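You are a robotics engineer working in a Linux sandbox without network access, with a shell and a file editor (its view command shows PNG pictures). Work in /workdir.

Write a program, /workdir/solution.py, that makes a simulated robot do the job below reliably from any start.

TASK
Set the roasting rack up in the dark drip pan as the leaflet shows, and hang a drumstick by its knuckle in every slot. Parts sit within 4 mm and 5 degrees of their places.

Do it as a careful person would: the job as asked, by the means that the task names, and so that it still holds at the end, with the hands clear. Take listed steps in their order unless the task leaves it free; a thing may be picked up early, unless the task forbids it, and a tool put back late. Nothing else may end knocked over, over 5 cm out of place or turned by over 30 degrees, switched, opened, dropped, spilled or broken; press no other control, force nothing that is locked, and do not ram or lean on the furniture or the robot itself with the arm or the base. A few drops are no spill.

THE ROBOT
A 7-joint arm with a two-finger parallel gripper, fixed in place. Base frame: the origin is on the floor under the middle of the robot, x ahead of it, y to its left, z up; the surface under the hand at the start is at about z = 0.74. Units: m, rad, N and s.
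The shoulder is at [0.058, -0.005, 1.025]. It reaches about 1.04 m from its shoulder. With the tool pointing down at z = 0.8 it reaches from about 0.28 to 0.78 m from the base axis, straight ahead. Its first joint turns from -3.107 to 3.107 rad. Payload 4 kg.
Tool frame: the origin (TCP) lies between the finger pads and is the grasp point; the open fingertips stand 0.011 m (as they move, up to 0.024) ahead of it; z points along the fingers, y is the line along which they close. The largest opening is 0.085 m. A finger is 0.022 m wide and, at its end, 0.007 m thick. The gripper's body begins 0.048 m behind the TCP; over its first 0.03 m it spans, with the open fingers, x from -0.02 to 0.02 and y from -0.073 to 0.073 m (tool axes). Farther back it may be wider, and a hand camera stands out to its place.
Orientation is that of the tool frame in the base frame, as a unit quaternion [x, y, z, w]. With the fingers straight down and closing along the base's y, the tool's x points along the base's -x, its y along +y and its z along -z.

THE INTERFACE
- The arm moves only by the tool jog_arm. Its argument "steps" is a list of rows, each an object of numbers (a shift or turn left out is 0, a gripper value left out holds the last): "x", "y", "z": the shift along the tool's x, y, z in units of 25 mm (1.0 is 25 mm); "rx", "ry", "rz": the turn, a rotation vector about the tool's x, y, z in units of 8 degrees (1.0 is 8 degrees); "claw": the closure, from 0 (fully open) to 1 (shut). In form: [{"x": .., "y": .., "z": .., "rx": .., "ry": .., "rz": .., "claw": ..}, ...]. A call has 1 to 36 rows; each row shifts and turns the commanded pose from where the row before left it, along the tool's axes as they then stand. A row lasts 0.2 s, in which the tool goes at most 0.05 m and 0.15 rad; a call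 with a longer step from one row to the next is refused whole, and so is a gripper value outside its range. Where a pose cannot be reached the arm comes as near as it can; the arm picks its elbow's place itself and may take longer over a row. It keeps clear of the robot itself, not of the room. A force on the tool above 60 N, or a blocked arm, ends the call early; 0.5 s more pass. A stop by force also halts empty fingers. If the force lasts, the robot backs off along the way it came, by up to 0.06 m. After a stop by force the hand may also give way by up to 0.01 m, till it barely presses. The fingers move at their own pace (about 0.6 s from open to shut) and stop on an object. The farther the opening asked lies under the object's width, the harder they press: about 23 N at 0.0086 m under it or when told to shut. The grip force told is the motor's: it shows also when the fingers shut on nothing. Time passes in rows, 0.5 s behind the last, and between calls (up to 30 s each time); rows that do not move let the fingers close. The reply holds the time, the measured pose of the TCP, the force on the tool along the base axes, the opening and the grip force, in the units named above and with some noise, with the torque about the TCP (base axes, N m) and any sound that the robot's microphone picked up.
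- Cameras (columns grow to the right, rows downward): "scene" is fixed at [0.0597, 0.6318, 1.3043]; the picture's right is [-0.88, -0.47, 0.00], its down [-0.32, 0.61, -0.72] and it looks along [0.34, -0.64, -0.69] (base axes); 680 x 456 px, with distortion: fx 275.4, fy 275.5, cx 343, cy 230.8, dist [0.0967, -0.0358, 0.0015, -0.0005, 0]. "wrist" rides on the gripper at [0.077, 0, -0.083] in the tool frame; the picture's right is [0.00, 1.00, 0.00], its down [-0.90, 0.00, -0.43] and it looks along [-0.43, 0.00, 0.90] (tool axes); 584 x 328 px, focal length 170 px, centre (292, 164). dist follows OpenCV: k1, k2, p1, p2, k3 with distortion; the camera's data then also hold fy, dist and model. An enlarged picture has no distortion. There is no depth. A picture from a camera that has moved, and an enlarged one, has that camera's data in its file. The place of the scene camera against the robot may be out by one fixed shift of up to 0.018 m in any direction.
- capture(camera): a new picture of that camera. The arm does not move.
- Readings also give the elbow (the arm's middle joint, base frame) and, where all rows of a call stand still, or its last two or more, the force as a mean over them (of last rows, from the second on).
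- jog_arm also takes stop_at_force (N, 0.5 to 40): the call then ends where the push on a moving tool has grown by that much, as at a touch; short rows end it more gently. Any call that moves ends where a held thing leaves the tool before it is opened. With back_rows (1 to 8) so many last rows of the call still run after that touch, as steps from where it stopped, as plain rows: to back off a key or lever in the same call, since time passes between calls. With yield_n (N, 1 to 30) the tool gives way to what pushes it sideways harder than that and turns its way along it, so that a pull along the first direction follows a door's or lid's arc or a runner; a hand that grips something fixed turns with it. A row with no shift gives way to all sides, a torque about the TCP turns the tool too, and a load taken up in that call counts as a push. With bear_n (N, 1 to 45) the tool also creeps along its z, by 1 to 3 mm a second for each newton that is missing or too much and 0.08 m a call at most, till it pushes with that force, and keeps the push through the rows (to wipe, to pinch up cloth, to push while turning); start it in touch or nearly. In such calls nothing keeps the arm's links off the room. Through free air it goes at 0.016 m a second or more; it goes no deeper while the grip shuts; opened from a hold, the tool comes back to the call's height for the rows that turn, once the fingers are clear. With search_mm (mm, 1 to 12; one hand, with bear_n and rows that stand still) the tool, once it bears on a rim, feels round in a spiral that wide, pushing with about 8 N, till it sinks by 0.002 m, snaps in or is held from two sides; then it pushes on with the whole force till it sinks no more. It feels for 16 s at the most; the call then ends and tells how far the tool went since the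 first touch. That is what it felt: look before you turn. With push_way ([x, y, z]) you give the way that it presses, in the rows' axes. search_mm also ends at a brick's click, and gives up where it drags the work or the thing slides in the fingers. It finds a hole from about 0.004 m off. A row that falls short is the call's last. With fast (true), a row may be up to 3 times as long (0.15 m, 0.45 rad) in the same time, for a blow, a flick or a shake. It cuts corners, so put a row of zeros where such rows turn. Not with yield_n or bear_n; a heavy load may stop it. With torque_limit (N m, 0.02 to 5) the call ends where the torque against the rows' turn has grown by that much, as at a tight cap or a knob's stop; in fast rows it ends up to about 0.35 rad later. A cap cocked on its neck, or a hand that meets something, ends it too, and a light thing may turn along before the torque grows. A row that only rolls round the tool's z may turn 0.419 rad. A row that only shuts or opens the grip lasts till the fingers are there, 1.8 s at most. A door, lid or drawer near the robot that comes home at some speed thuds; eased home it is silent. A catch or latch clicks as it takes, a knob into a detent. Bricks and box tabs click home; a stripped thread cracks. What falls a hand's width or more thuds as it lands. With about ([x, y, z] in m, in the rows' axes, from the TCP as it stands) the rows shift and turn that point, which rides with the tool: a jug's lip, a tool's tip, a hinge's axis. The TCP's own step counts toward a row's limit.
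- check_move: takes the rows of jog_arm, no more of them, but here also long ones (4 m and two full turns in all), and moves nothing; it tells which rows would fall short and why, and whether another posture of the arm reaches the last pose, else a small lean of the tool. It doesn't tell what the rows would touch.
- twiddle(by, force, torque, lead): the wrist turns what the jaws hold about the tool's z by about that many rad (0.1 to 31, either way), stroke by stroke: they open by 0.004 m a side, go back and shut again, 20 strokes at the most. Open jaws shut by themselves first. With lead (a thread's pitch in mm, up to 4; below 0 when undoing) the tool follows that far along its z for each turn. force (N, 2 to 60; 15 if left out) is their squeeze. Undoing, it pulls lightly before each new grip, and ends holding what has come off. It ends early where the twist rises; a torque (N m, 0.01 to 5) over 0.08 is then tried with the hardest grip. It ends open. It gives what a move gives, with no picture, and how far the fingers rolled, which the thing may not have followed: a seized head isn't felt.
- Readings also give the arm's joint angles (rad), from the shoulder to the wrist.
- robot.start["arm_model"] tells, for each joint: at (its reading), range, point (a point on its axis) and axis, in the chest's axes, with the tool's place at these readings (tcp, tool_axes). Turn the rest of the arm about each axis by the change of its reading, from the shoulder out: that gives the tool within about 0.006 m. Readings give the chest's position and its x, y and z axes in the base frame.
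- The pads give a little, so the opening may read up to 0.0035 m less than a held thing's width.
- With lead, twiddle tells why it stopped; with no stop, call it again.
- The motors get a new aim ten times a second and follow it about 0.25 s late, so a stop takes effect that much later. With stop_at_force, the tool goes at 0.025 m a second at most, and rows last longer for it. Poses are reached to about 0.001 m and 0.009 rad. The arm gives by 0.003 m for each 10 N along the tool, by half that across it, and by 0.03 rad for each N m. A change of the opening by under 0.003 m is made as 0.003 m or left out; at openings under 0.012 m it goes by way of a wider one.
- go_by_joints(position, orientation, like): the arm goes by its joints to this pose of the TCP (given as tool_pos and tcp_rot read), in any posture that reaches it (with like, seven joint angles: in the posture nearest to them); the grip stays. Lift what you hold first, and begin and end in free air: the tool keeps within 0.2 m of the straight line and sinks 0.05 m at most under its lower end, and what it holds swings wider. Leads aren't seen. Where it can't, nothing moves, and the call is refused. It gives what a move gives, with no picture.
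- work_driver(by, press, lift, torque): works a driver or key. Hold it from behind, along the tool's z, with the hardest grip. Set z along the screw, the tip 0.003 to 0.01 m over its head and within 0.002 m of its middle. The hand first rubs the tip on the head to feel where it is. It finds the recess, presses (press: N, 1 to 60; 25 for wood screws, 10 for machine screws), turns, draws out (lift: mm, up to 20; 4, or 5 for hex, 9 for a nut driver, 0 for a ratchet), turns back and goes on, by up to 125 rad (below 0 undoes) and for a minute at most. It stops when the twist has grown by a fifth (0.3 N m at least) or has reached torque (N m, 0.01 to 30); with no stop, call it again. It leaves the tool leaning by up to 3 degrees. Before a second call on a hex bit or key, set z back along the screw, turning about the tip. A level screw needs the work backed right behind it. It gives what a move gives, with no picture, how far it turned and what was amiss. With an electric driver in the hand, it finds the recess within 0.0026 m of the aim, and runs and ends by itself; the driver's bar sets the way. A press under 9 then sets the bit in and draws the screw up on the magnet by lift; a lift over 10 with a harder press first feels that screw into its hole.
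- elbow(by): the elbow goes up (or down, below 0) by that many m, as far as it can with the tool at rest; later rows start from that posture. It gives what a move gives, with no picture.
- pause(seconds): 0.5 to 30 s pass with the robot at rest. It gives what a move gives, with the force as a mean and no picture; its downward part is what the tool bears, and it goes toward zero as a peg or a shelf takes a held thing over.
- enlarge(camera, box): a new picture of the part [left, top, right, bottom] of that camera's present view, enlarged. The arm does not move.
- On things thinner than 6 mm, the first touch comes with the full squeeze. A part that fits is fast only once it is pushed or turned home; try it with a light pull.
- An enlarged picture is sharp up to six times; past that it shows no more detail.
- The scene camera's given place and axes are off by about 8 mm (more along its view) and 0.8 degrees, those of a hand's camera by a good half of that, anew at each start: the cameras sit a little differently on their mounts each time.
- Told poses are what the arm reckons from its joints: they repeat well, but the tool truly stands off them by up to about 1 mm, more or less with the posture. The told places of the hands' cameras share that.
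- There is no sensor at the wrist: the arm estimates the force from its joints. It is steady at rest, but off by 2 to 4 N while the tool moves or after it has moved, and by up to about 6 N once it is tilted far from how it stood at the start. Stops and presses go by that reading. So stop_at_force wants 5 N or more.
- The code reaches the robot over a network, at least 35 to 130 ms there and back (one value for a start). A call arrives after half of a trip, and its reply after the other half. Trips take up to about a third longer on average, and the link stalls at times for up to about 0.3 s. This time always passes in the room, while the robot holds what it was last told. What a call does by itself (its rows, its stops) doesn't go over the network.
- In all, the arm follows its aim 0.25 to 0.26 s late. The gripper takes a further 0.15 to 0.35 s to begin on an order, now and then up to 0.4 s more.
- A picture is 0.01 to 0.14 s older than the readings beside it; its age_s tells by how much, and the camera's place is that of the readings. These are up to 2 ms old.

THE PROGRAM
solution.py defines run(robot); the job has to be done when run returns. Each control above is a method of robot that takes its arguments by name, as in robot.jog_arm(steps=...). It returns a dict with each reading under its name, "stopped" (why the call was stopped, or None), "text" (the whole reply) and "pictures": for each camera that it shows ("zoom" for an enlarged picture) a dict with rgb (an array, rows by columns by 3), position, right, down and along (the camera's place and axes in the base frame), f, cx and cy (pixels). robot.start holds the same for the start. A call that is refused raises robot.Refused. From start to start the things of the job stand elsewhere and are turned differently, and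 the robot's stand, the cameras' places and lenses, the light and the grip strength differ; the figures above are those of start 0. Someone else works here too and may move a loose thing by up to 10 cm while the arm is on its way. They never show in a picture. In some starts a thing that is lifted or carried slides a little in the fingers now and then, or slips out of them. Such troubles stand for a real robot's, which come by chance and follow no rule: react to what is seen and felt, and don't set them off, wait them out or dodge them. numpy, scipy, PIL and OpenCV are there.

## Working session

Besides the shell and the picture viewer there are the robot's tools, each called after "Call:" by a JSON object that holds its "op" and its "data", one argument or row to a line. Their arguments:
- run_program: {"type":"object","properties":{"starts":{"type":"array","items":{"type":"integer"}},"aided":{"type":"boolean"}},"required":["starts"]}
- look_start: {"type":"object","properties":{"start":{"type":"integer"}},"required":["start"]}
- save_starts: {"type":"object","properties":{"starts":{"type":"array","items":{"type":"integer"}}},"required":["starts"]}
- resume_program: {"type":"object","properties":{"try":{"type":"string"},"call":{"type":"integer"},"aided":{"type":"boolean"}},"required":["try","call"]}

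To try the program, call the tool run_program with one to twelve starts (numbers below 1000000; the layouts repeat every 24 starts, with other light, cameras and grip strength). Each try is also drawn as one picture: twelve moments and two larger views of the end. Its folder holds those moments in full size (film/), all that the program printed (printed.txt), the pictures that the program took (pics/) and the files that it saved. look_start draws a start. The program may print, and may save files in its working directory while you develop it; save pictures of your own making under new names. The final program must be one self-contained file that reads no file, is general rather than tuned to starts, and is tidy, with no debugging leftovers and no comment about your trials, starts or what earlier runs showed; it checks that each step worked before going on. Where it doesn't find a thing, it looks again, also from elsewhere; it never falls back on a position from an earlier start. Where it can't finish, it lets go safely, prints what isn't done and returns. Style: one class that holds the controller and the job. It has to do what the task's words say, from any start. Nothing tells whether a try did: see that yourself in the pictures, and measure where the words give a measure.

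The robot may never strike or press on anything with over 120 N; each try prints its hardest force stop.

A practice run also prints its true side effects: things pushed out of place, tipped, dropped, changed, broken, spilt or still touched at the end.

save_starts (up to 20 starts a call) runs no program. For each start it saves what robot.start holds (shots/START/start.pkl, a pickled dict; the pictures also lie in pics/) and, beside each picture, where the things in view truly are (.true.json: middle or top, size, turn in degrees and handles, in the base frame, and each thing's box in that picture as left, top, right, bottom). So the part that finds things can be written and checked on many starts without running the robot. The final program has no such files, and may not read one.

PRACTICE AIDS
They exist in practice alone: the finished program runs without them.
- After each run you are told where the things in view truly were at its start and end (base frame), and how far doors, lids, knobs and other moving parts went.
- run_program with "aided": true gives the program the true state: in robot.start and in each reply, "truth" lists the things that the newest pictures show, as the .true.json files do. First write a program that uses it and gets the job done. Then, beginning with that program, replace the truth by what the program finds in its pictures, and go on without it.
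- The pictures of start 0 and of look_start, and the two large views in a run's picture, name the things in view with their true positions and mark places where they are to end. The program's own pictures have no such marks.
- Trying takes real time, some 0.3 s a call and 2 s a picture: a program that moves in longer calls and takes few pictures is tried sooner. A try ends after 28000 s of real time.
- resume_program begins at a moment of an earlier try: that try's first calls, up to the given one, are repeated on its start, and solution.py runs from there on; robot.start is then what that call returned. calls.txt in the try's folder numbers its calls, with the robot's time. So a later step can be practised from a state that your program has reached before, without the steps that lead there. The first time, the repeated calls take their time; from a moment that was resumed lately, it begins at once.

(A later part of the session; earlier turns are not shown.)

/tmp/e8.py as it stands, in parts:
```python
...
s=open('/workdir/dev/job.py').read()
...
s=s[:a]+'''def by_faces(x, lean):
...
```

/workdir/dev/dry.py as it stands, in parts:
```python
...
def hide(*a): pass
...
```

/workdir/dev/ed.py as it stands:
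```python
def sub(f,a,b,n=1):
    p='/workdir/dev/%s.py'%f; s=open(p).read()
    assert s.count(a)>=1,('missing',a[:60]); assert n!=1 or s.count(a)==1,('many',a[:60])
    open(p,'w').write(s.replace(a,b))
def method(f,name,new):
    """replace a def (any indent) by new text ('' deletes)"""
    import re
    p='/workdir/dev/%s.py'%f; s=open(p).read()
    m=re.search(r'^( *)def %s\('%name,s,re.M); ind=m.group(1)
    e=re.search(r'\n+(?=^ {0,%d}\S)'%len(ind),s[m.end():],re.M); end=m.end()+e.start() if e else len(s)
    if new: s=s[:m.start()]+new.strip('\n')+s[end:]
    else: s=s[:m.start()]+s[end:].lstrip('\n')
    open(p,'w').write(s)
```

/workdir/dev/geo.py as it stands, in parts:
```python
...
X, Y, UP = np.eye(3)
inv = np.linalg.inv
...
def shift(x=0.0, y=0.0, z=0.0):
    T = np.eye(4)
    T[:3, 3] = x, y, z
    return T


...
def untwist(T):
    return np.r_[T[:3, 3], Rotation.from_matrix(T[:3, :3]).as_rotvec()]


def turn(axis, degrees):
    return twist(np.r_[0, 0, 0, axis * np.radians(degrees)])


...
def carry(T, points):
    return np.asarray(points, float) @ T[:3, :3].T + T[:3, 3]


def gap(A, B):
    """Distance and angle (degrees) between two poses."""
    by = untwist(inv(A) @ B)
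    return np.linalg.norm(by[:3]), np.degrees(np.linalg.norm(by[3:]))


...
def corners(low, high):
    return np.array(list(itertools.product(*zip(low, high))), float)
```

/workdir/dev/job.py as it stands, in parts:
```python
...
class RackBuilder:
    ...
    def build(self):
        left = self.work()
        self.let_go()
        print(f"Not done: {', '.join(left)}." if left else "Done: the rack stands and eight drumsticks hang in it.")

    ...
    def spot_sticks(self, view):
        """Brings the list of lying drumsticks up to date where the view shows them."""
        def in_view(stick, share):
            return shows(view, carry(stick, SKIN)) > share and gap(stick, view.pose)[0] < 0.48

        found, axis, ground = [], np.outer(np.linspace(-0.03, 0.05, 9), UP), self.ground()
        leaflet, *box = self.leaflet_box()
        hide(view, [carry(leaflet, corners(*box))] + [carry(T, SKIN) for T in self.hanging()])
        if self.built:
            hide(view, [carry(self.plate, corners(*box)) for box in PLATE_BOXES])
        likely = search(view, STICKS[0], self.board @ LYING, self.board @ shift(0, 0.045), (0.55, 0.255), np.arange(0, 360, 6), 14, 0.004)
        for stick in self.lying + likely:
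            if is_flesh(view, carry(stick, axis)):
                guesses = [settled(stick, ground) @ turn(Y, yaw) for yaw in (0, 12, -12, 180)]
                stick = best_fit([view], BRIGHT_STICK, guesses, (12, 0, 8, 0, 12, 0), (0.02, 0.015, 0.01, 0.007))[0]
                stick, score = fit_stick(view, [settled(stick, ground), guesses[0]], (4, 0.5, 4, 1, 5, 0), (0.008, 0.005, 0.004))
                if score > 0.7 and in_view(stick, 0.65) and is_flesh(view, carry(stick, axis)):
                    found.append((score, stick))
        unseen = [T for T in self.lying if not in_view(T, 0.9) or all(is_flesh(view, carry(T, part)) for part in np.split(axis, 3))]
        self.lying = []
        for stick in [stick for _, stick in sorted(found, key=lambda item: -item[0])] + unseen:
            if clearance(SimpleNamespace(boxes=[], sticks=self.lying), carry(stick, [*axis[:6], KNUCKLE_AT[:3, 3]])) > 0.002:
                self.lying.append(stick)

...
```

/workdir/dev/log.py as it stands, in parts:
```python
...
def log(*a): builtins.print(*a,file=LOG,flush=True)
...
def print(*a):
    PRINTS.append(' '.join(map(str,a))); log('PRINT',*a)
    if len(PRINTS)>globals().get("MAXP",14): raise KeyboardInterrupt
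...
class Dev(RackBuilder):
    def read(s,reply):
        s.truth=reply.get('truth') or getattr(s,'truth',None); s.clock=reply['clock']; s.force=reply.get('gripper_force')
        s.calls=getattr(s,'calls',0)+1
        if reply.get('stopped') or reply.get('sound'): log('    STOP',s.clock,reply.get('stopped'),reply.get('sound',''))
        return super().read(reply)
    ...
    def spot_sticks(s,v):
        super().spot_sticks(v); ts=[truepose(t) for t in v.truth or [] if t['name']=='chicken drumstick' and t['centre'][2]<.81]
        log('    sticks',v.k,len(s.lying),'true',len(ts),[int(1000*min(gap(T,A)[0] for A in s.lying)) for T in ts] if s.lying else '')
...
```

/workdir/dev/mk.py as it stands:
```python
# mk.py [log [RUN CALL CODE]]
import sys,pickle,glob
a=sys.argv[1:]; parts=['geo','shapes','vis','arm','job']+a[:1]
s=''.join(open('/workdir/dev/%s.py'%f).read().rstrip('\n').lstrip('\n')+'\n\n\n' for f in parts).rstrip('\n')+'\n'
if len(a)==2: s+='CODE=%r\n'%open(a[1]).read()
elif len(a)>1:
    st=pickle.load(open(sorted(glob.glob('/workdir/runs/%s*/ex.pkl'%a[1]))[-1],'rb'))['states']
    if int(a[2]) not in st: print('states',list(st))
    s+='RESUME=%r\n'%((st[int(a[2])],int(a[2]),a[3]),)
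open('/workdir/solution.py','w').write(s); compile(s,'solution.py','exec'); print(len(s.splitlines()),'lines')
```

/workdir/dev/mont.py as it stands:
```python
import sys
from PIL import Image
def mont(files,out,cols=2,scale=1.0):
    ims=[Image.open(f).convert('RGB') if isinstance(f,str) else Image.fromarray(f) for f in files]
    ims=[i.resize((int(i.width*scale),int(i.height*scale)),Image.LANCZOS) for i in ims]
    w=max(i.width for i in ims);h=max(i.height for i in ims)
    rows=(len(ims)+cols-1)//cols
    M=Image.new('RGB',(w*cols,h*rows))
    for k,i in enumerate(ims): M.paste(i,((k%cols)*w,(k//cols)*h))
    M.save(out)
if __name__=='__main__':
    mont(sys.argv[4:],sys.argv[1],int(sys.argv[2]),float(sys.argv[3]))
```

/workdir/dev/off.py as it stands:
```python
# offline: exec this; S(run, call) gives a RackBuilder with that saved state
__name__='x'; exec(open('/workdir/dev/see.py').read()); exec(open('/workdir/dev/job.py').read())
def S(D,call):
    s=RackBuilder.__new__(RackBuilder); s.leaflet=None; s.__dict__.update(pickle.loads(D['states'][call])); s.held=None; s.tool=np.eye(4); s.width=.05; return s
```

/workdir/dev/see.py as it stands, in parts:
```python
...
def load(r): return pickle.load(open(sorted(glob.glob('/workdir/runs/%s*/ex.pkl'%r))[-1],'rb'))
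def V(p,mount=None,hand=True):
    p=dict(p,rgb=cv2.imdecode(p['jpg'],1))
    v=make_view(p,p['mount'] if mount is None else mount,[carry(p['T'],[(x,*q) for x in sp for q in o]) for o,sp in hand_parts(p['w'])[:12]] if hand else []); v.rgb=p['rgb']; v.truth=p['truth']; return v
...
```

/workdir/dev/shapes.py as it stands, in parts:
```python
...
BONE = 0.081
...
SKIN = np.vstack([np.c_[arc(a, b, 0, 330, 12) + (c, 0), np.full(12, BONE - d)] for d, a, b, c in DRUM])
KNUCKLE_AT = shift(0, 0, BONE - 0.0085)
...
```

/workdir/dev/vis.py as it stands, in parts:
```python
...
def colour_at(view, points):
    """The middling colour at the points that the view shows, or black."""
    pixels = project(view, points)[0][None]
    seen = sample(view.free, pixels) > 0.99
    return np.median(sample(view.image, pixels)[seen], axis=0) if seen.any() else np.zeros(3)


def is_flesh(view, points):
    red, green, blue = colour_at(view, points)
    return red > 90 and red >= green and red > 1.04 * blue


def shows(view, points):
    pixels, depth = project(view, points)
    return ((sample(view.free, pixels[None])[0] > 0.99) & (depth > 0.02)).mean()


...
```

```bash
cd /workdir && cat > dev/lf5.py <<'EOF'
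exec(open('/workdir/dev/off.py').read())
import glob
R=[]; ax=np.outer(np.linspace(-.03,.05,9),UP)
for r in sorted(glob.glob('/workdir/runs/04[34]_*')+glob.glob('/workdir/runs/03[79]_*')):
    D=load(r.split('/')[-1]); P=D['pics']; last=None; seen=[]
    for k,n,T,sc in D['fits']:
        p=P[k]
        if n!='STICK' or sc<=.7 or p['who'] not in('views','pick_stick','survey') or k>330: continue
        if k!=last: v=V(p); last=k; seen=[]
        if any(gap(T,A)[0]<.008 for A in seen): continue
        seen.append(T)
        ts=[t for j in range(max(0,k-3),min(len(P),k+4)) for t in P[j]['truth'] or [] if t['name']=='chicken drumstick']
        c=carry(T,(0,0,BONE-.0615)); d=min([np.linalg.norm(c-t['centre']) for t in ts]+[1])
        if shows(v,carry(T,SKIN))>.65 and is_flesh(v,carry(T,ax)) and gap(T,v.pose)[0]<.48:
            kn=carry(T@KNUCKLE_AT,corners((-.004,0,-.002),(.004,0,.002)))
            R.append((r[-11:],k,sc,d,colour_at(v,carry(T,ax)),colour_at(v,kn),shows(v,kn)))
pickle.dump(R,open('/tmp/R.pkl','wb'))
EOF
python dev/lf5.py; cat > /tmp/a.py <<'EOF'
import pickle,numpy as np
np.set_printoptions(precision=2,suppress=True,linewidth=170)
R=pickle.load(open('/tmp/R.pkl','rb'))
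f=lambda r:(r[5][2]/max(r[5][0],1),r[5][2]/max(r[5][0],1)-r[4][2]/r[4][0],r[5][2]/r[4][2],r[5][1]/max(r[5][0],1))
T=[r for r in R if r[3]<.008 and r[6]>0]; F=[r for r in R if r[3]>.03]
print(len(T),sum(r[3]<.008 and r[6]==0 for r in R)); print(np.percentile([f(r) for r in T],[0.3,1,3,10,50,99],axis=0))
for r in F: print(r[0],r[1],'%.2f d%.0f'%(r[2],r[3]*1000),r[4].round(),r[5].round(),np.array(f(r)))
EOF
python /tmp/a.py | head -70
```

```text
3536 65
[[ 0.59 -0.07  0.73  0.8 ]
 [ 0.63 -0.04  0.82  0.82]
 [ 0.67  0.01  0.88  0.85]
 [ 0.72  0.06  1.06  0.89]
 [ 0.8   0.15  1.22  0.94]
 [ 0.96  0.42  2.08  1.  ]]
037_start73 56 0.70 d70 [227. 164. 103.] [222. 161.  99.] [ 0.45 -0.    0.97  0.72]
037_start76 49 0.79 d49 [165. 126.  86.] [146.  96.  63.] [ 0.43 -0.09  0.73  0.65]
037_start76 56 0.81 d44 [201. 159. 113.] [169. 128.  82.] [ 0.49 -0.08  0.73  0.75]
039_start75 198 0.72 d59 [98. 88. 79.] [231. 179. 131.] [ 0.57 -0.24  1.66  0.78]
039_start75 201 0.72 d262 [244. 186. 121.] [238. 179. 112.] [ 0.47 -0.02  0.93  0.75]
039_start75 229 0.74 d61 [109. 101.  90.] [254. 206. 151.] [ 0.59 -0.24  1.67  0.81]
039_start75 232 0.72 d65 [106.  92.  80.] [254. 201. 142.] [ 0.56 -0.2   1.77  0.79]
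039_start75 263 0.70 d66 [106.  93.  82.] [255. 202. 143.] [ 0.56 -0.22  1.73  0.79]
039_start75 292 0.72 d66 [103.  91.  80.] [251. 195. 138.] [ 0.55 -0.23  1.72  0.78]
039_start79 109 0.73 d117 [181. 134.  87.] [205. 195. 184.] [0.9  0.42 2.12 0.95]
039_start79 143 0.78 d108 [191. 140.  94.] [50. 45. 39.] [0.77 0.28 0.41 0.89]
039_start80 255 0.72 d65 [96. 84. 74.] [248. 188. 137.] [ 0.55 -0.23  1.84  0.76]
039_start80 258 0.71 d44 [202. 142.  94.] [255. 251. 205.] [0.8  0.34 2.19 0.99]
039_start80 268 0.75 d41 [156. 135. 104.] [170. 163. 157.] [0.92 0.26 1.51 0.96]
039_start80 282 0.70 d52 [186. 141.  95.] [43. 31. 24.] [0.55 0.04 0.25 0.73]
039_start80 299 0.75 d41 [168. 139. 111.] [183. 175. 169.] [0.93 0.26 1.53 0.96]
039_start82 51 0.71 d57 [227. 155. 111.] [255. 248. 214.] [0.84 0.35 1.92 0.97]
039_start82 114 0.71 d37 [231. 180. 136.] [214. 162. 111.] [ 0.52 -0.07  0.82  0.76]
039_start82 143 0.72 d36 [216. 165. 126.] [210. 159. 110.] [ 0.52 -0.06  0.87  0.76]
039_start82 170 0.72 d37 [225. 175. 130.] [215. 164. 113.] [ 0.52 -0.06  0.86  0.76]
039_start82 197 0.75 d36 [235. 180. 138.] [226. 171. 118.] [ 0.52 -0.07  0.85  0.76]
039_start82 236 0.74 d36 [233. 180. 136.] [222. 169. 116.] [ 0.52 -0.06  0.85  0.76]
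039_start82 265 0.71 d36 [236. 182. 140.] [227. 172. 119.] [ 0.53 -0.07  0.85  0.76]
039_start82 294 0.70 d36 [230. 177. 136.] [219. 166. 114.] [ 0.52 -0.07  0.84  0.76]
039_start82 319 0.72 d61 [98. 89. 81.] [234. 185. 136.] [ 0.58 -0.24  1.69  0.79]
039_start82 322 0.74 d36 [241. 187. 141.] [228. 173. 118.] [ 0.52 -0.06  0.84  0.76]
039_start83 62 0.76 d58 [121. 111.  95.] [101.  96.  84.] [0.83 0.05 0.89 0.95]
43_start102 148 0.80 d54 [110. 100.  86.] [153. 135. 117.] [ 0.77 -0.02  1.36  0.88]
43_start102 159 0.70 d91 [168. 121.  79.] [204. 156. 111.] [0.54 0.08 1.41 0.76]
043_start82 201 0.82 d112 [228. 171. 113.] [205. 182. 158.] [0.77 0.27 1.39 0.89]
043_start82 286 0.71 d115 [225. 170. 110.] [115.  83.  50.] [ 0.44 -0.05  0.46  0.72]
44_start103 70 0.72 d204 [197. 148.  96.] [211. 206. 191.] [0.91 0.42 1.99 0.98]
44_start103 102 0.73 d204 [193. 146.  94.] [209. 205. 190.] [0.91 0.42 2.02 0.98]
44_start103 121 0.74 d147 [195. 149.  96.] [213. 208. 193.] [0.91 0.41 2.01 0.98]
44_start103 180 0.78 d118 [207. 157. 103.] [230. 224. 207.] [0.9  0.4  2.   0.97]
44_start103 233 0.75 d118 [192. 145.  95.] [215. 211. 195.] [0.91 0.41 2.05 0.98]
44_start103 234 0.74 d110 [206. 158. 108.] [153. 124.  98.] [0.64 0.12 0.91 0.81]
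44_start103 274 0.75 d118 [185. 139.  90.] [209. 204. 189.] [0.91 0.42 2.1  0.98]
44_start105 37 0.81 d57 [252. 208. 164.] [227. 172. 111.] [ 0.49 -0.16  0.68  0.76]
44_start105 63 0.75 d56 [239. 196. 152.] [220. 168. 109.] [ 0.49 -0.14  0.72  0.76]
44_start105 75 0.71 d44 [170. 122.  74.] [173. 133.  89.] [0.52 0.08 1.21 0.77]
44_start107 41 0.70 d72 [138. 100.  63.] [56. 63. 53.] [0.95 0.49 0.83 1.13]
44_start107 301 0.88 d55 [200. 143.  98.] [188. 125.  87.] [ 0.46 -0.03  0.89  0.67]
44_start107 330 0.87 d207 [131. 116.  94.] [136. 115.  89.] [ 0.65 -0.07  0.94  0.85]
```

```bash
cd /workdir && python dev/see.py 044_start103 2 1.3 70 180 044_start107:330 043_start82:201; grep -v "KNUCKLE\|knuckles\|follow_plate\|nudge\|pinch\|set_knuckle" runs/044_start103/log.txt | grep -B6 -A14 "no drumstick" | cut -c1-140
```

```text
    sticks 258 0 true 1 
    sticks 259 0 true 1 
    sticks 260 0 true 1 
    sticks 261 0 true 1 
    sticks 262 0 true 1 
    sticks 263 0 true 1 
PRINT Trouble with a drumstick: no drumstick is in reach
recover [] t=1489 call=779
hang [1.0, -0.084] t=1497 call=789
    sticks 273 0 true 1 
    sticks 274 0 true 1 
    sticks 275 0 true 1 
    sticks 276 0 true 1 
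    sticks 277 0 true 1 
    sticks 278 0 true 1 
    sticks 279 0 true 1 
    sticks 280 0 true 1 
    sticks 281 0 true 1 
    sticks 282 0 true 1 
    sticks 283 0 true 1 
    sticks 284 0 true 1 
--
    sticks 299 0 true 1 
    sticks 300 0 true 1 
    sticks 301 0 true 1 
    sticks 302 0 true 1 
    sticks 303 0 true 1 
    sticks 304 0 true 1 
PRINT Trouble with a drumstick: no drumstick is in reach
recover [] t=1663 call=858
hang [1.0, -0.084] t=1670 call=868
    sticks 314 0 true 1 
    sticks 315 0 true 1 
    sticks 316 0 true 1 
    sticks 317 0 true 1 
    sticks 318 0 true 1 
    sticks 319 0 true 1 
    sticks 320 0 true 1 
    sticks 321 0 true 1 
    sticks 322 0 true 1 
    sticks 323 0 true 1 
    sticks 324 0 true 1 
    sticks 325 0 true 1 
```

View /workdir/m1.png

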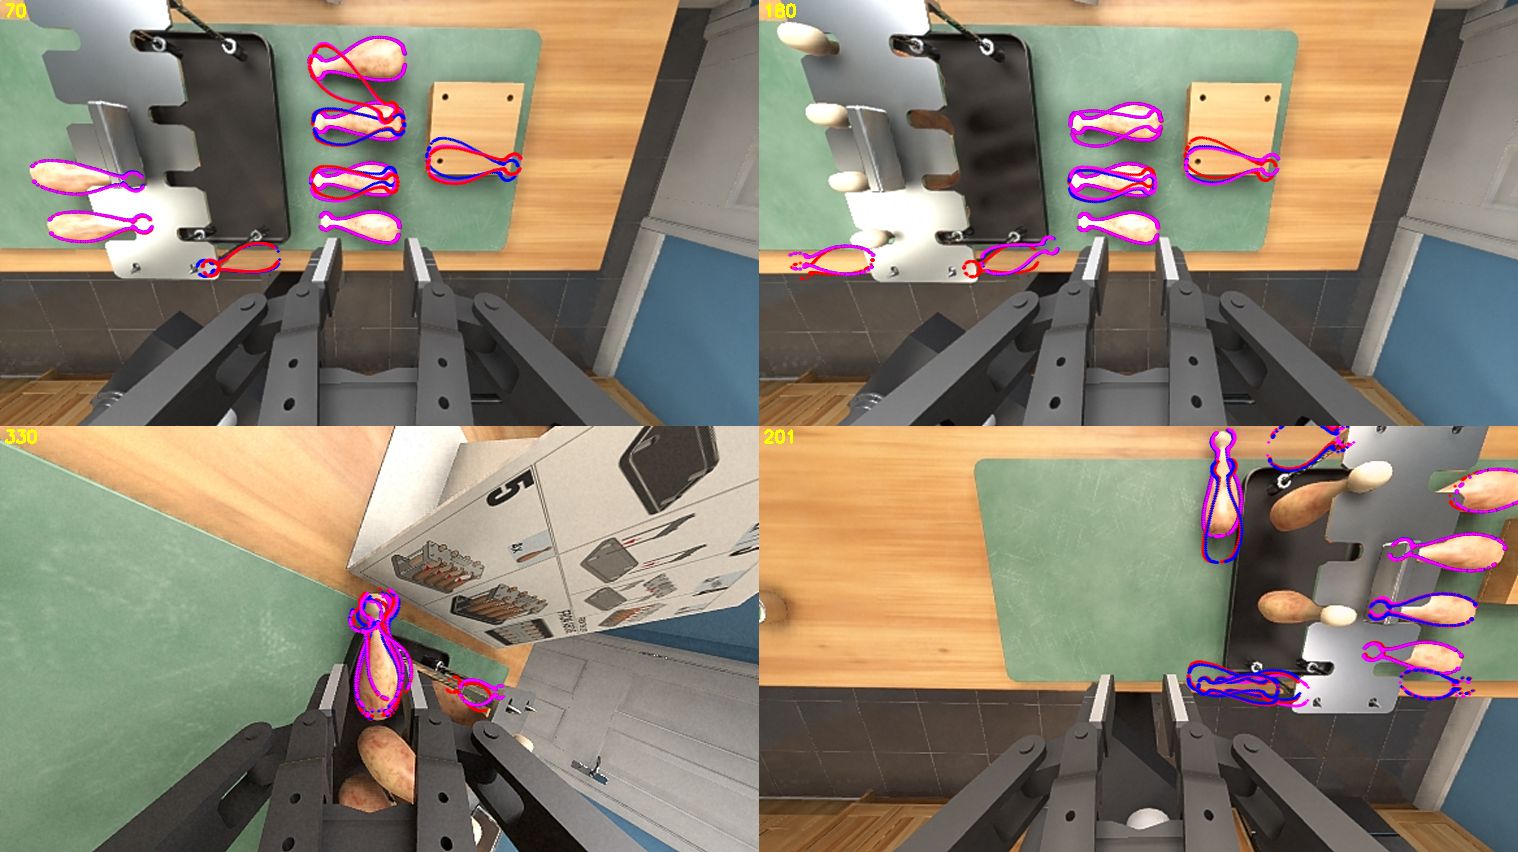

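```bash
cd /workdir && grep -v "KNUCKLE\|knuckles\|follow_plate\|nudge\|pinch\|set_knuckle" runs/044_start103/log.txt | grep "MOVED\|DROP\|LEAF"; grep -v "KNUCKLE\|knuckles\|follow_plate\|nudge\|pinch\|set_knuckle" runs/044_start103/log.txt | grep -A22 "sticks 326" | cut -c1-140
```

```text
    DROP at [-202.  120.  106.] lean 20
    MOVED chicken drumstick [0.515, 0.532, 0.77] 53.0 96
    DROP at [-195.  130.  102.] lean 27
    MOVED chicken drumstick [0.581, 0.59, 0.758] 29.0 96
    DROP at [-132.   64.   88.] lean 58
    MOVED chicken drumstick [0.534, 0.417, 0.782] 53.0 74
    DROP at [-60.  28.  69.] lean 76
    DROP at [-166.  -85.   96.] lean 34
    MOVED chicken drumstick [0.391, 0.324, 0.775] 57.0 88
    fit 231 LEAFLET find_leaflet 0.74 [681.6 486.4 739.9] 
    sticks 326 0 true 1 
    sticks 327 0 true 1 
    sticks 328 0 true 1 
    sticks 329 0 true 1 
    sticks 330 0 true 1 
    sticks 331 0 true 1 
    sticks 332 0 true 1 
    sticks 333 0 true 1 
    sticks 334 0 true 1 
    sticks 335 0 true 1 
    sticks 336 0 true 1 
    sticks 337 1 true 1 [13]
    pick [-205.  213.    8.] shank lean 26
    sticks 338 1 true 1 [13]
    pick [-205.  213.    8.] shank lean 26
    took w 18.1 F 23.1
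PRINT Trouble with a drumstick: it lay badly and has to be laid down anew
recover [] t=1820 call=928
put_down [] t=1820 call=928
hang [1.0, -0.084] t=1833 call=944
    sticks 348 1 true 1 [1]
    pick [-213.  113.   20.] handy lean 14
    sticks 349 1 true 1 [1]
```

```bash
cd /workdir && python dev/see.py 044_start103 2 1.3 231 234 235 238 239 337
```

```text
(no output)
```

View /workdir/m1.png

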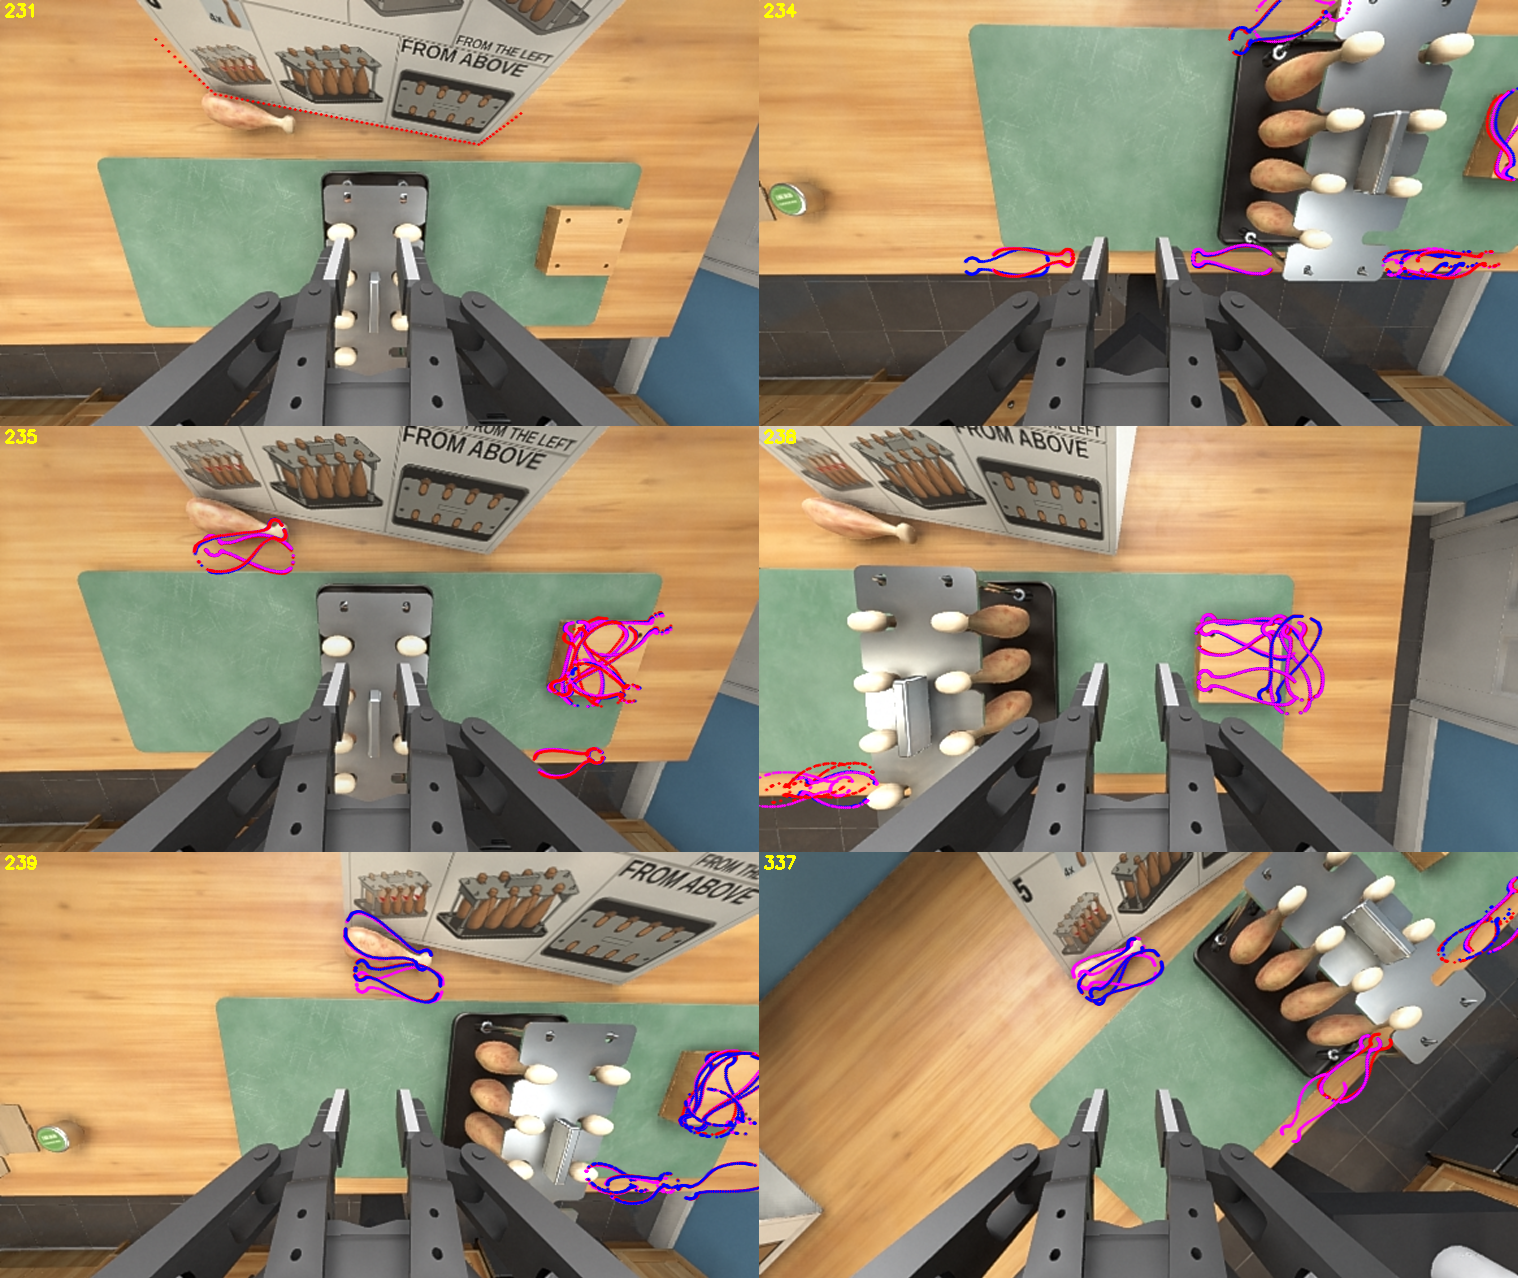

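```bash
cd /workdir && python - <<'EOF'
import sys
sys.path.insert(0,'/workdir/dev')
from ed import *
sub('job',"hide(view, [carry(leaflet, corners(*box))] + ","hide(view, [carry(leaflet @ shift(0, 0.012, 0.025), corners(*box))] + ")
EOF
cat > dev/lf4.py <<'EOF'
exec(open('/workdir/dev/off.py').read())
for run,k0,pics in (('044_start103',780,range(232,264)),('043_start82',861,(302,303,304,305))):
    D=load(run); k=[k for k in D['states'] if k>k0][0]; s=S(D,k)
    for i in pics:
        s.lying=[]; s.spot_sticks(V(D['pics'][i])); 
        if s.lying: print(i,[np.rint(1000*carry(inv(s.pan)@T,[(0,0,0),BONE*UP])).ravel().tolist() for T in s.lying])
EOF
python dev/lf4.py
```

```text
235 [[-204.0, 225.0, 8.0, -125.0, 209.0, -1.0]]
239 [[-202.0, 226.0, 8.0, -123.0, 210.0, -1.0]]
242 [[-202.0, 225.0, 8.0, -123.0, 212.0, -1.0]]
243 [[-203.0, 224.0, 8.0, -124.0, 210.0, -1.0]]
245 [[-202.0, 224.0, 8.0, -122.0, 210.0, 0.0]]
247 [[-204.0, 225.0, 8.0, -124.0, 212.0, -1.0]]
250 [[-202.0, 223.0, 8.0, -123.0, 212.0, -1.0]]
251 [[-204.0, 225.0, 8.0, -125.0, 211.0, -1.0]]
255 [[-203.0, 225.0, 8.0, -123.0, 211.0, 0.0]]
259 [[-205.0, 225.0, 8.0, -125.0, 211.0, -1.0]]
263 [[-204.0, 224.0, 8.0, -124.0, 212.0, -1.0]]
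304 [[-113.0, 102.0, 20.0, -114.0, 182.0, 5.0]]
305 [[-114.0, 104.0, 20.0, -113.0, 184.0, 5.0], [-142.0, 242.0, 7.0, -62.0, 230.0, -1.0]]
```

```bash
cd /workdir && cat > dev/t_move.py <<'EOF'
run.__globals__['MAXP']=26
rng=np.random.default_rng(int(s.robot.start['pictures']['wrist']['rgb'].sum()))
def D(T,most=.1):
    a=rng.uniform(0,6.3); r=rng.uniform(.3,1)*most; c=shift(*T[:3,3])
    M=shift(r*np.cos(a),r*np.sin(a))@c@turn(UP,rng.uniform(-15,15))@inv(c); log('    BELIEF',sys._getframe(1).f_code.co_name,np.rint(1000*untwist(inv(T)@M@T)[:2])); return M
n=dict(stand=0,plate=0,stick=0,pan=0)
pf,sp,fs,hp=s.plan_frame,s.spot_plate,s.find_sticks,s.hold_over_pan
def stand(end,frames):
    n['stand']+=1
    if n['stand']==1 or n['stand']==3:
        M=D(s.stand); s.stand=M@s.stand; s.spare_frames=frames=[M@T for T in frames]
    return pf(end,frames)
def plate(view):
    r=sp(view); n['plate']+=r
    if r and n['plate']==1: s.plate=D(s.plate)@s.plate
    return r
pp=s.plan_pick
def stick(side):
    p=pp(side); n['stick']+=1
    if n['stick']%4==1 and n['stick']<14:
        s.lying=[D(T)@T if T is p.stick else T for T in s.lying]; p=pp(side)
    return p
def pan(end):
    n['pan']+=1
    if n['pan']==k: s.pan=D(s.pan,.06)@s.pan
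    hp(end)
k=rng.integers(1,3)
s.plan_frame,s.spot_plate,s.plan_pick,s.hold_over_pan=stand,plate,stick,pan
s.build()
EOF
python dev/mk.py log dev/t_move.py
```

```text
1646 lines
```

Call:
{"op": "run_program", "data": {
  "starts": [120,121,122,123,124],
  "aided": true
}}

```text
start 120: the program ran to its end; ended at 1049 s after 588 calls; force stops 0; side effects: none; picture: runs/046_start120/film.png
truly, at the start (base frame, m): dark drip pan middle [0.513, 0.179, 0.767], turned -45.0 degrees; steel leg frame middle [0.751, -0.078, 0.824], turned -45.0 degrees; steel leg frame middle [0.808, -0.022, 0.824], turned -45.0 degrees; slotted steel plate middle [0.221, 0.439, 0.764], turned -60.0 degrees; chicken drumstick middle [0.298, 0.239, 0.77], turned 48.0 degrees; chicken drumstick middle [0.354, 0.287, 0.77], turned 45.0 degrees; chicken drumstick middle [0.403, 0.337, 0.77], turned 40.0 degrees; chicken drumstick middle [0.463, 0.391, 0.77], turned 44.0 degrees; chicken drumstick middle [0.573, -0.037, 0.77], turned -140.0 degrees; chicken drumstick middle [0.617, 0.017, 0.77], turned -134.0 degrees; chicken drumstick middle [0.678, 0.067, 0.77], turned -136.0 degrees; chicken drumstick middle [0.728, 0.118, 0.77], turned -131.0 degrees; green cutting board middle [0.513, 0.179, 0.746], turned -45.0 degrees; drumstick rack leaflet middle [0.725, 0.387, 0.873], turned -42.0 degrees; frame stand middle [0.78, -0.049, 0.767], turned -45.0 degrees
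truly, at the end (base frame, m): dark drip pan middle [0.513, 0.181, 0.767], turned -46.0 degrees; steel leg frame middle [0.425, 0.095, 0.822], turned -46.0 degrees; steel leg frame middle [0.601, 0.267, 0.822], turned -46.0 degrees; slotted steel plate middle [0.513, 0.182, 0.89], turned -46.0 degrees; chicken drumstick middle [0.427, 0.15, 0.834], turned -45.0 degrees; chicken drumstick middle [0.468, 0.188, 0.834], turned -46.0 degrees; chicken drumstick middle [0.509, 0.227, 0.834], turned -46.0 degrees; chicken drumstick middle [0.549, 0.266, 0.835], turned -46.0 degrees; chicken drumstick middle [0.478, 0.097, 0.834], turned -46.0 degrees; chicken drumstick middle [0.518, 0.136, 0.834], turned -46.0 degrees; chicken drumstick middle [0.559, 0.175, 0.834], turned -45.0 degrees; chicken drumstick middle [0.599, 0.214, 0.835], turned -46.0 degrees; green cutting board middle [0.513, 0.179, 0.746], turned -45.0 degrees; drumstick rack leaflet middle [0.725, 0.387, 0.873], turned -42.0 degrees; frame stand middle [0.78, -0.049, 0.767], turned -45.0 degrees
the far frame: the frame isn't where it was | the near frame: the frame isn't where it was | a drumstick: the fingers didn't close on it | Done: the rack stands and eight drumsticks hang in it.

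start 121: the program ran to its end; ended at 901 s after 498 calls; force stops 0; side effects: none; picture: runs/046_start121/film.png
truly, at the start (base frame, m): dark drip pan middle [0.494, 0.274, 0.767], turned -43.0 degrees; steel leg frame middle [0.742, 0.027, 0.824], turned -43.0 degrees; steel leg frame middle [0.797, 0.085, 0.824], turned -43.0 degrees; slotted steel plate middle [0.208, 0.582, 0.764], turned -106.0 degrees; chicken drumstick middle [0.277, 0.325, 0.77], turned 50.0 degrees; chicken drumstick middle [0.33, 0.375, 0.77], turned 47.0 degrees; chicken drumstick middle [0.378, 0.428, 0.77], turned 43.0 degrees; chicken drumstick middle [0.435, 0.484, 0.77], turned 46.0 degrees; chicken drumstick middle [0.563, 0.06, 0.77], turned -137.0 degrees; chicken drumstick middle [0.605, 0.117, 0.77], turned -131.0 degrees; chicken drumstick middle [0.664, 0.169, 0.77], turned -134.0 degrees; chicken drumstick middle [0.711, 0.222, 0.77], turned -129.0 degrees; green cutting board middle [0.494, 0.274, 0.746], turned -43.0 degrees
truly, at the end (base frame, m): dark drip pan middle [0.494, 0.275, 0.767], turned -43.0 degrees; steel leg frame middle [0.411, 0.185, 0.822], turned -43.0 degrees; steel leg frame middle [0.576, 0.364, 0.822], turned -43.0 degrees; slotted steel plate middle [0.494, 0.275, 0.89], turned -42.0 degrees; chicken drumstick middle [0.41, 0.237, 0.834], turned -42.0 degrees; chicken drumstick middle [0.449, 0.277, 0.834], turned -42.0 degrees; chicken drumstick middle [0.524, 0.36, 0.834], turned -42.0 degrees; chicken drumstick middle [0.487, 0.319, 0.834], turned -43.0 degrees; chicken drumstick middle [0.463, 0.189, 0.834], turned -43.0 degrees; chicken drumstick middle [0.501, 0.23, 0.834], turned -42.0 degrees; chicken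 drumstick middle [0.538, 0.271, 0.834], turned -43.0 degrees; chicken drumstick middle [0.577, 0.312, 0.834], turned -43.0 degrees; green cutting board middle [0.494, 0.274, 0.746], turned -43.0 degrees; frame stand middle [0.77, 0.057, 0.767], turned -43.0 degrees; drumstick rack leaflet middle [0.738, 0.53, 0.873], turned -28.0 degrees
the far frame: the frame isn't where it was | the near frame: the frame isn't where it was | Done: the rack stands and eight drumsticks hang in it.

start 122: the program ran to its end; ended at 1006 s after 571 calls; force stops 0; side effects: none; picture: runs/046_start122/film.png
truly, at the start (base frame, m): dark drip pan middle [0.558, 0.204, 0.767], turned -47.0 degrees; steel leg frame middle [0.79, -0.058, 0.824], turned -47.0 degrees; steel leg frame middle [0.849, -0.003, 0.824], turned -47.0 degrees; slotted steel plate middle [0.277, 0.532, 0.764], turned 25.0 degrees; chicken drumstick middle [0.345, 0.269, 0.77], turned 46.0 degrees; chicken drumstick middle [0.401, 0.315, 0.77], turned 44.0 degrees; chicken drumstick middle [0.452, 0.365, 0.77], turned 39.0 degrees; chicken drumstick middle [0.512, 0.417, 0.77], turned 43.0 degrees; chicken drumstick middle [0.614, -0.013, 0.77], turned -141.0 degrees; chicken drumstick middle [0.659, 0.04, 0.77], turned -135.0 degrees; chicken drumstick middle [0.721, 0.089, 0.77], turned -137.0 degrees; chicken drumstick middle [0.772, 0.138, 0.77], turned -133.0 degrees
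truly, at the end (base frame, m): dark drip pan middle [0.557, 0.204, 0.767], turned -47.0 degrees; steel leg frame middle [0.468, 0.121, 0.822], turned -47.0 degrees; steel leg frame middle [0.647, 0.287, 0.822], turned -47.0 degrees; slotted steel plate middle [0.559, 0.204, 0.89], turned -47.0 degrees; chicken drumstick middle [0.472, 0.173, 0.834], turned -45.0 degrees; chicken drumstick middle [0.513, 0.211, 0.834], turned -45.0 degrees; chicken drumstick middle [0.595, 0.288, 0.834], turned -46.0 degrees; chicken drumstick middle [0.555, 0.249, 0.834], turned -48.0 degrees; chicken drumstick middle [0.523, 0.119, 0.834], turned -47.0 degrees; chicken drumstick middle [0.563, 0.159, 0.834], turned -47.0 degrees; chicken drumstick middle [0.604, 0.197, 0.834], turned -47.0 degrees; chicken drumstick middle [0.645, 0.234, 0.834], turned -47.0 degrees; green cutting board middle [0.558, 0.204, 0.746], turned -47.0 degrees; frame stand middle [0.821, -0.029, 0.767], turned -47.0 degrees; drumstick rack leaflet middle [0.764, 0.472, 0.873], turned -32.0 degrees
the far frame: the frame isn't where it was | the near frame: the frame isn't where it was | Done: the rack stands and eight drumsticks hang in it.

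start 123: the program ran to its end; ended at 222 s after 103 calls; force stops 0; side effects: none; picture: runs/046_start123/film.png
truly, at the start (base frame, m): dark drip pan middle [0.549, 0.345, 0.767], turned -46.0 degrees; steel leg frame middle [0.783, 0.085, 0.824], turned -46.0 degrees; steel leg frame middle [0.841, 0.14, 0.824], turned -46.0 degrees; slotted steel plate middle [0.223, 0.649, 0.764], turned -52.0 degrees; chicken drumstick middle [0.334, 0.408, 0.77], turned 47.0 degrees; chicken drumstick middle [0.391, 0.455, 0.77], turned 44.0 degrees; chicken drumstick middle [0.441, 0.505, 0.77], turned 40.0 degrees; chicken drumstick middle [0.501, 0.558, 0.77], turned 43.0 degrees; chicken drumstick middle [0.606, 0.128, 0.77], turned -141.0 degrees; chicken drumstick middle [0.651, 0.182, 0.77], turned -135.0 degrees; chicken drumstick middle [0.712, 0.231, 0.77], turned -137.0 degrees; chicken drumstick middle [0.763, 0.281, 0.77], turned -132.0 degrees; green cutting board middle [0.549, 0.345, 0.746], turned -46.0 degrees
truly, at the end (base frame, m): dark drip pan middle [0.549, 0.345, 0.767], turned -46.0 degrees; steel leg frame middle [0.636, 0.43, 0.822], turned -46.0 degrees; steel leg frame middle [0.841, 0.14, 0.824], turned -46.0 degrees; slotted steel plate middle [0.223, 0.649, 0.764], turned -52.0 degrees; chicken drumstick middle [0.334, 0.408, 0.77], turned 47.0 degrees; chicken drumstick middle [0.391, 0.455, 0.77], turned 44.0 degrees; chicken drumstick middle [0.441, 0.505, 0.77], turned 40.0 degrees; chicken drumstick middle [0.501, 0.558, 0.77], turned 43.0 degrees; chicken drumstick middle [0.606, 0.128, 0.77], turned -141.0 degrees; chicken drumstick middle [0.651, 0.182, 0.77], turned -135.0 degrees; chicken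 drumstick middle [0.712, 0.231, 0.77], turned -137.0 degrees; chicken drumstick middle [0.763, 0.281, 0.77], turned -132.0 degrees; frame stand middle [0.813, 0.114, 0.767], turned -46.0 degrees; green cutting board middle [0.549, 0.345, 0.746], turned -46.0 degrees
the far frame: the frame isn't where it was | the near frame: the frame isn't where it was | the near frame: the frame isn't where it was | the near frame: the frame isn't where it was | the near frame: the frame isn't where it was | the near frame: the frame isn't where it was | Not done: the near frame and all that follows it.

start 124: the program ran to its end; ended at 864 s after 497 calls; force stops 0; side effects: none; picture: runs/046_start124/film.png
truly, at the start (base frame, m): dark drip pan middle [0.561, 0.19, 0.767], turned -46.0 degrees; steel leg frame middle [0.797, -0.068, 0.824], turned -46.0 degrees; steel leg frame middle [0.854, -0.012, 0.824], turned -46.0 degrees; slotted steel plate middle [0.291, 0.526, 0.764], turned 21.0 degrees; chicken drumstick middle [0.346, 0.251, 0.77], turned 47.0 degrees; chicken drumstick middle [0.402, 0.299, 0.77], turned 45.0 degrees; chicken drumstick middle [0.452, 0.349, 0.77], turned 40.0 degrees; chicken drumstick middle [0.511, 0.402, 0.77], turned 43.0 degrees; chicken drumstick middle [0.62, -0.026, 0.77], turned -140.0 degrees; chicken drumstick middle [0.664, 0.028, 0.77], turned -134.0 degrees; chicken drumstick middle [0.725, 0.078, 0.77], turned -136.0 degrees; chicken drumstick middle [0.775, 0.128, 0.77], turned -132.0 degrees; green cutting board middle [0.561, 0.19, 0.746], turned -46.0 degrees
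truly, at the end (base frame, m): dark drip pan middle [0.561, 0.191, 0.767], turned -46.0 degrees; steel leg frame middle [0.474, 0.106, 0.822], turned -46.0 degrees; steel leg frame middle [0.648, 0.276, 0.822], turned -46.0 degrees; slotted steel plate middle [0.56, 0.19, 0.89], turned -46.0 degrees; chicken drumstick middle [0.474, 0.158, 0.834], turned -46.0 degrees; chicken drumstick middle [0.516, 0.197, 0.834], turned -46.0 degrees; chicken drumstick middle [0.596, 0.275, 0.834], turned -46.0 degrees; chicken drumstick middle [0.556, 0.237, 0.834], turned -45.0 degrees; chicken drumstick middle [0.525, 0.107, 0.834], turned -46.0 degrees; chicken drumstick middle [0.565, 0.145, 0.834], turned -47.0 degrees; chicken drumstick middle [0.647, 0.223, 0.834], turned -46.0 degrees; chicken drumstick middle [0.605, 0.185, 0.834], turned -46.0 degrees; green cutting board middle [0.561, 0.19, 0.746], turned -46.0 degrees; drumstick rack leaflet middle [0.707, 0.45, 0.873], turned -42.0 degrees; frame stand middle [0.827, -0.039, 0.767], turned -46.0 degrees
the far frame: the frame isn't where it was | the near frame: the frame isn't where it was | Done: the rack stands and eight drumsticks hang in it.
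```

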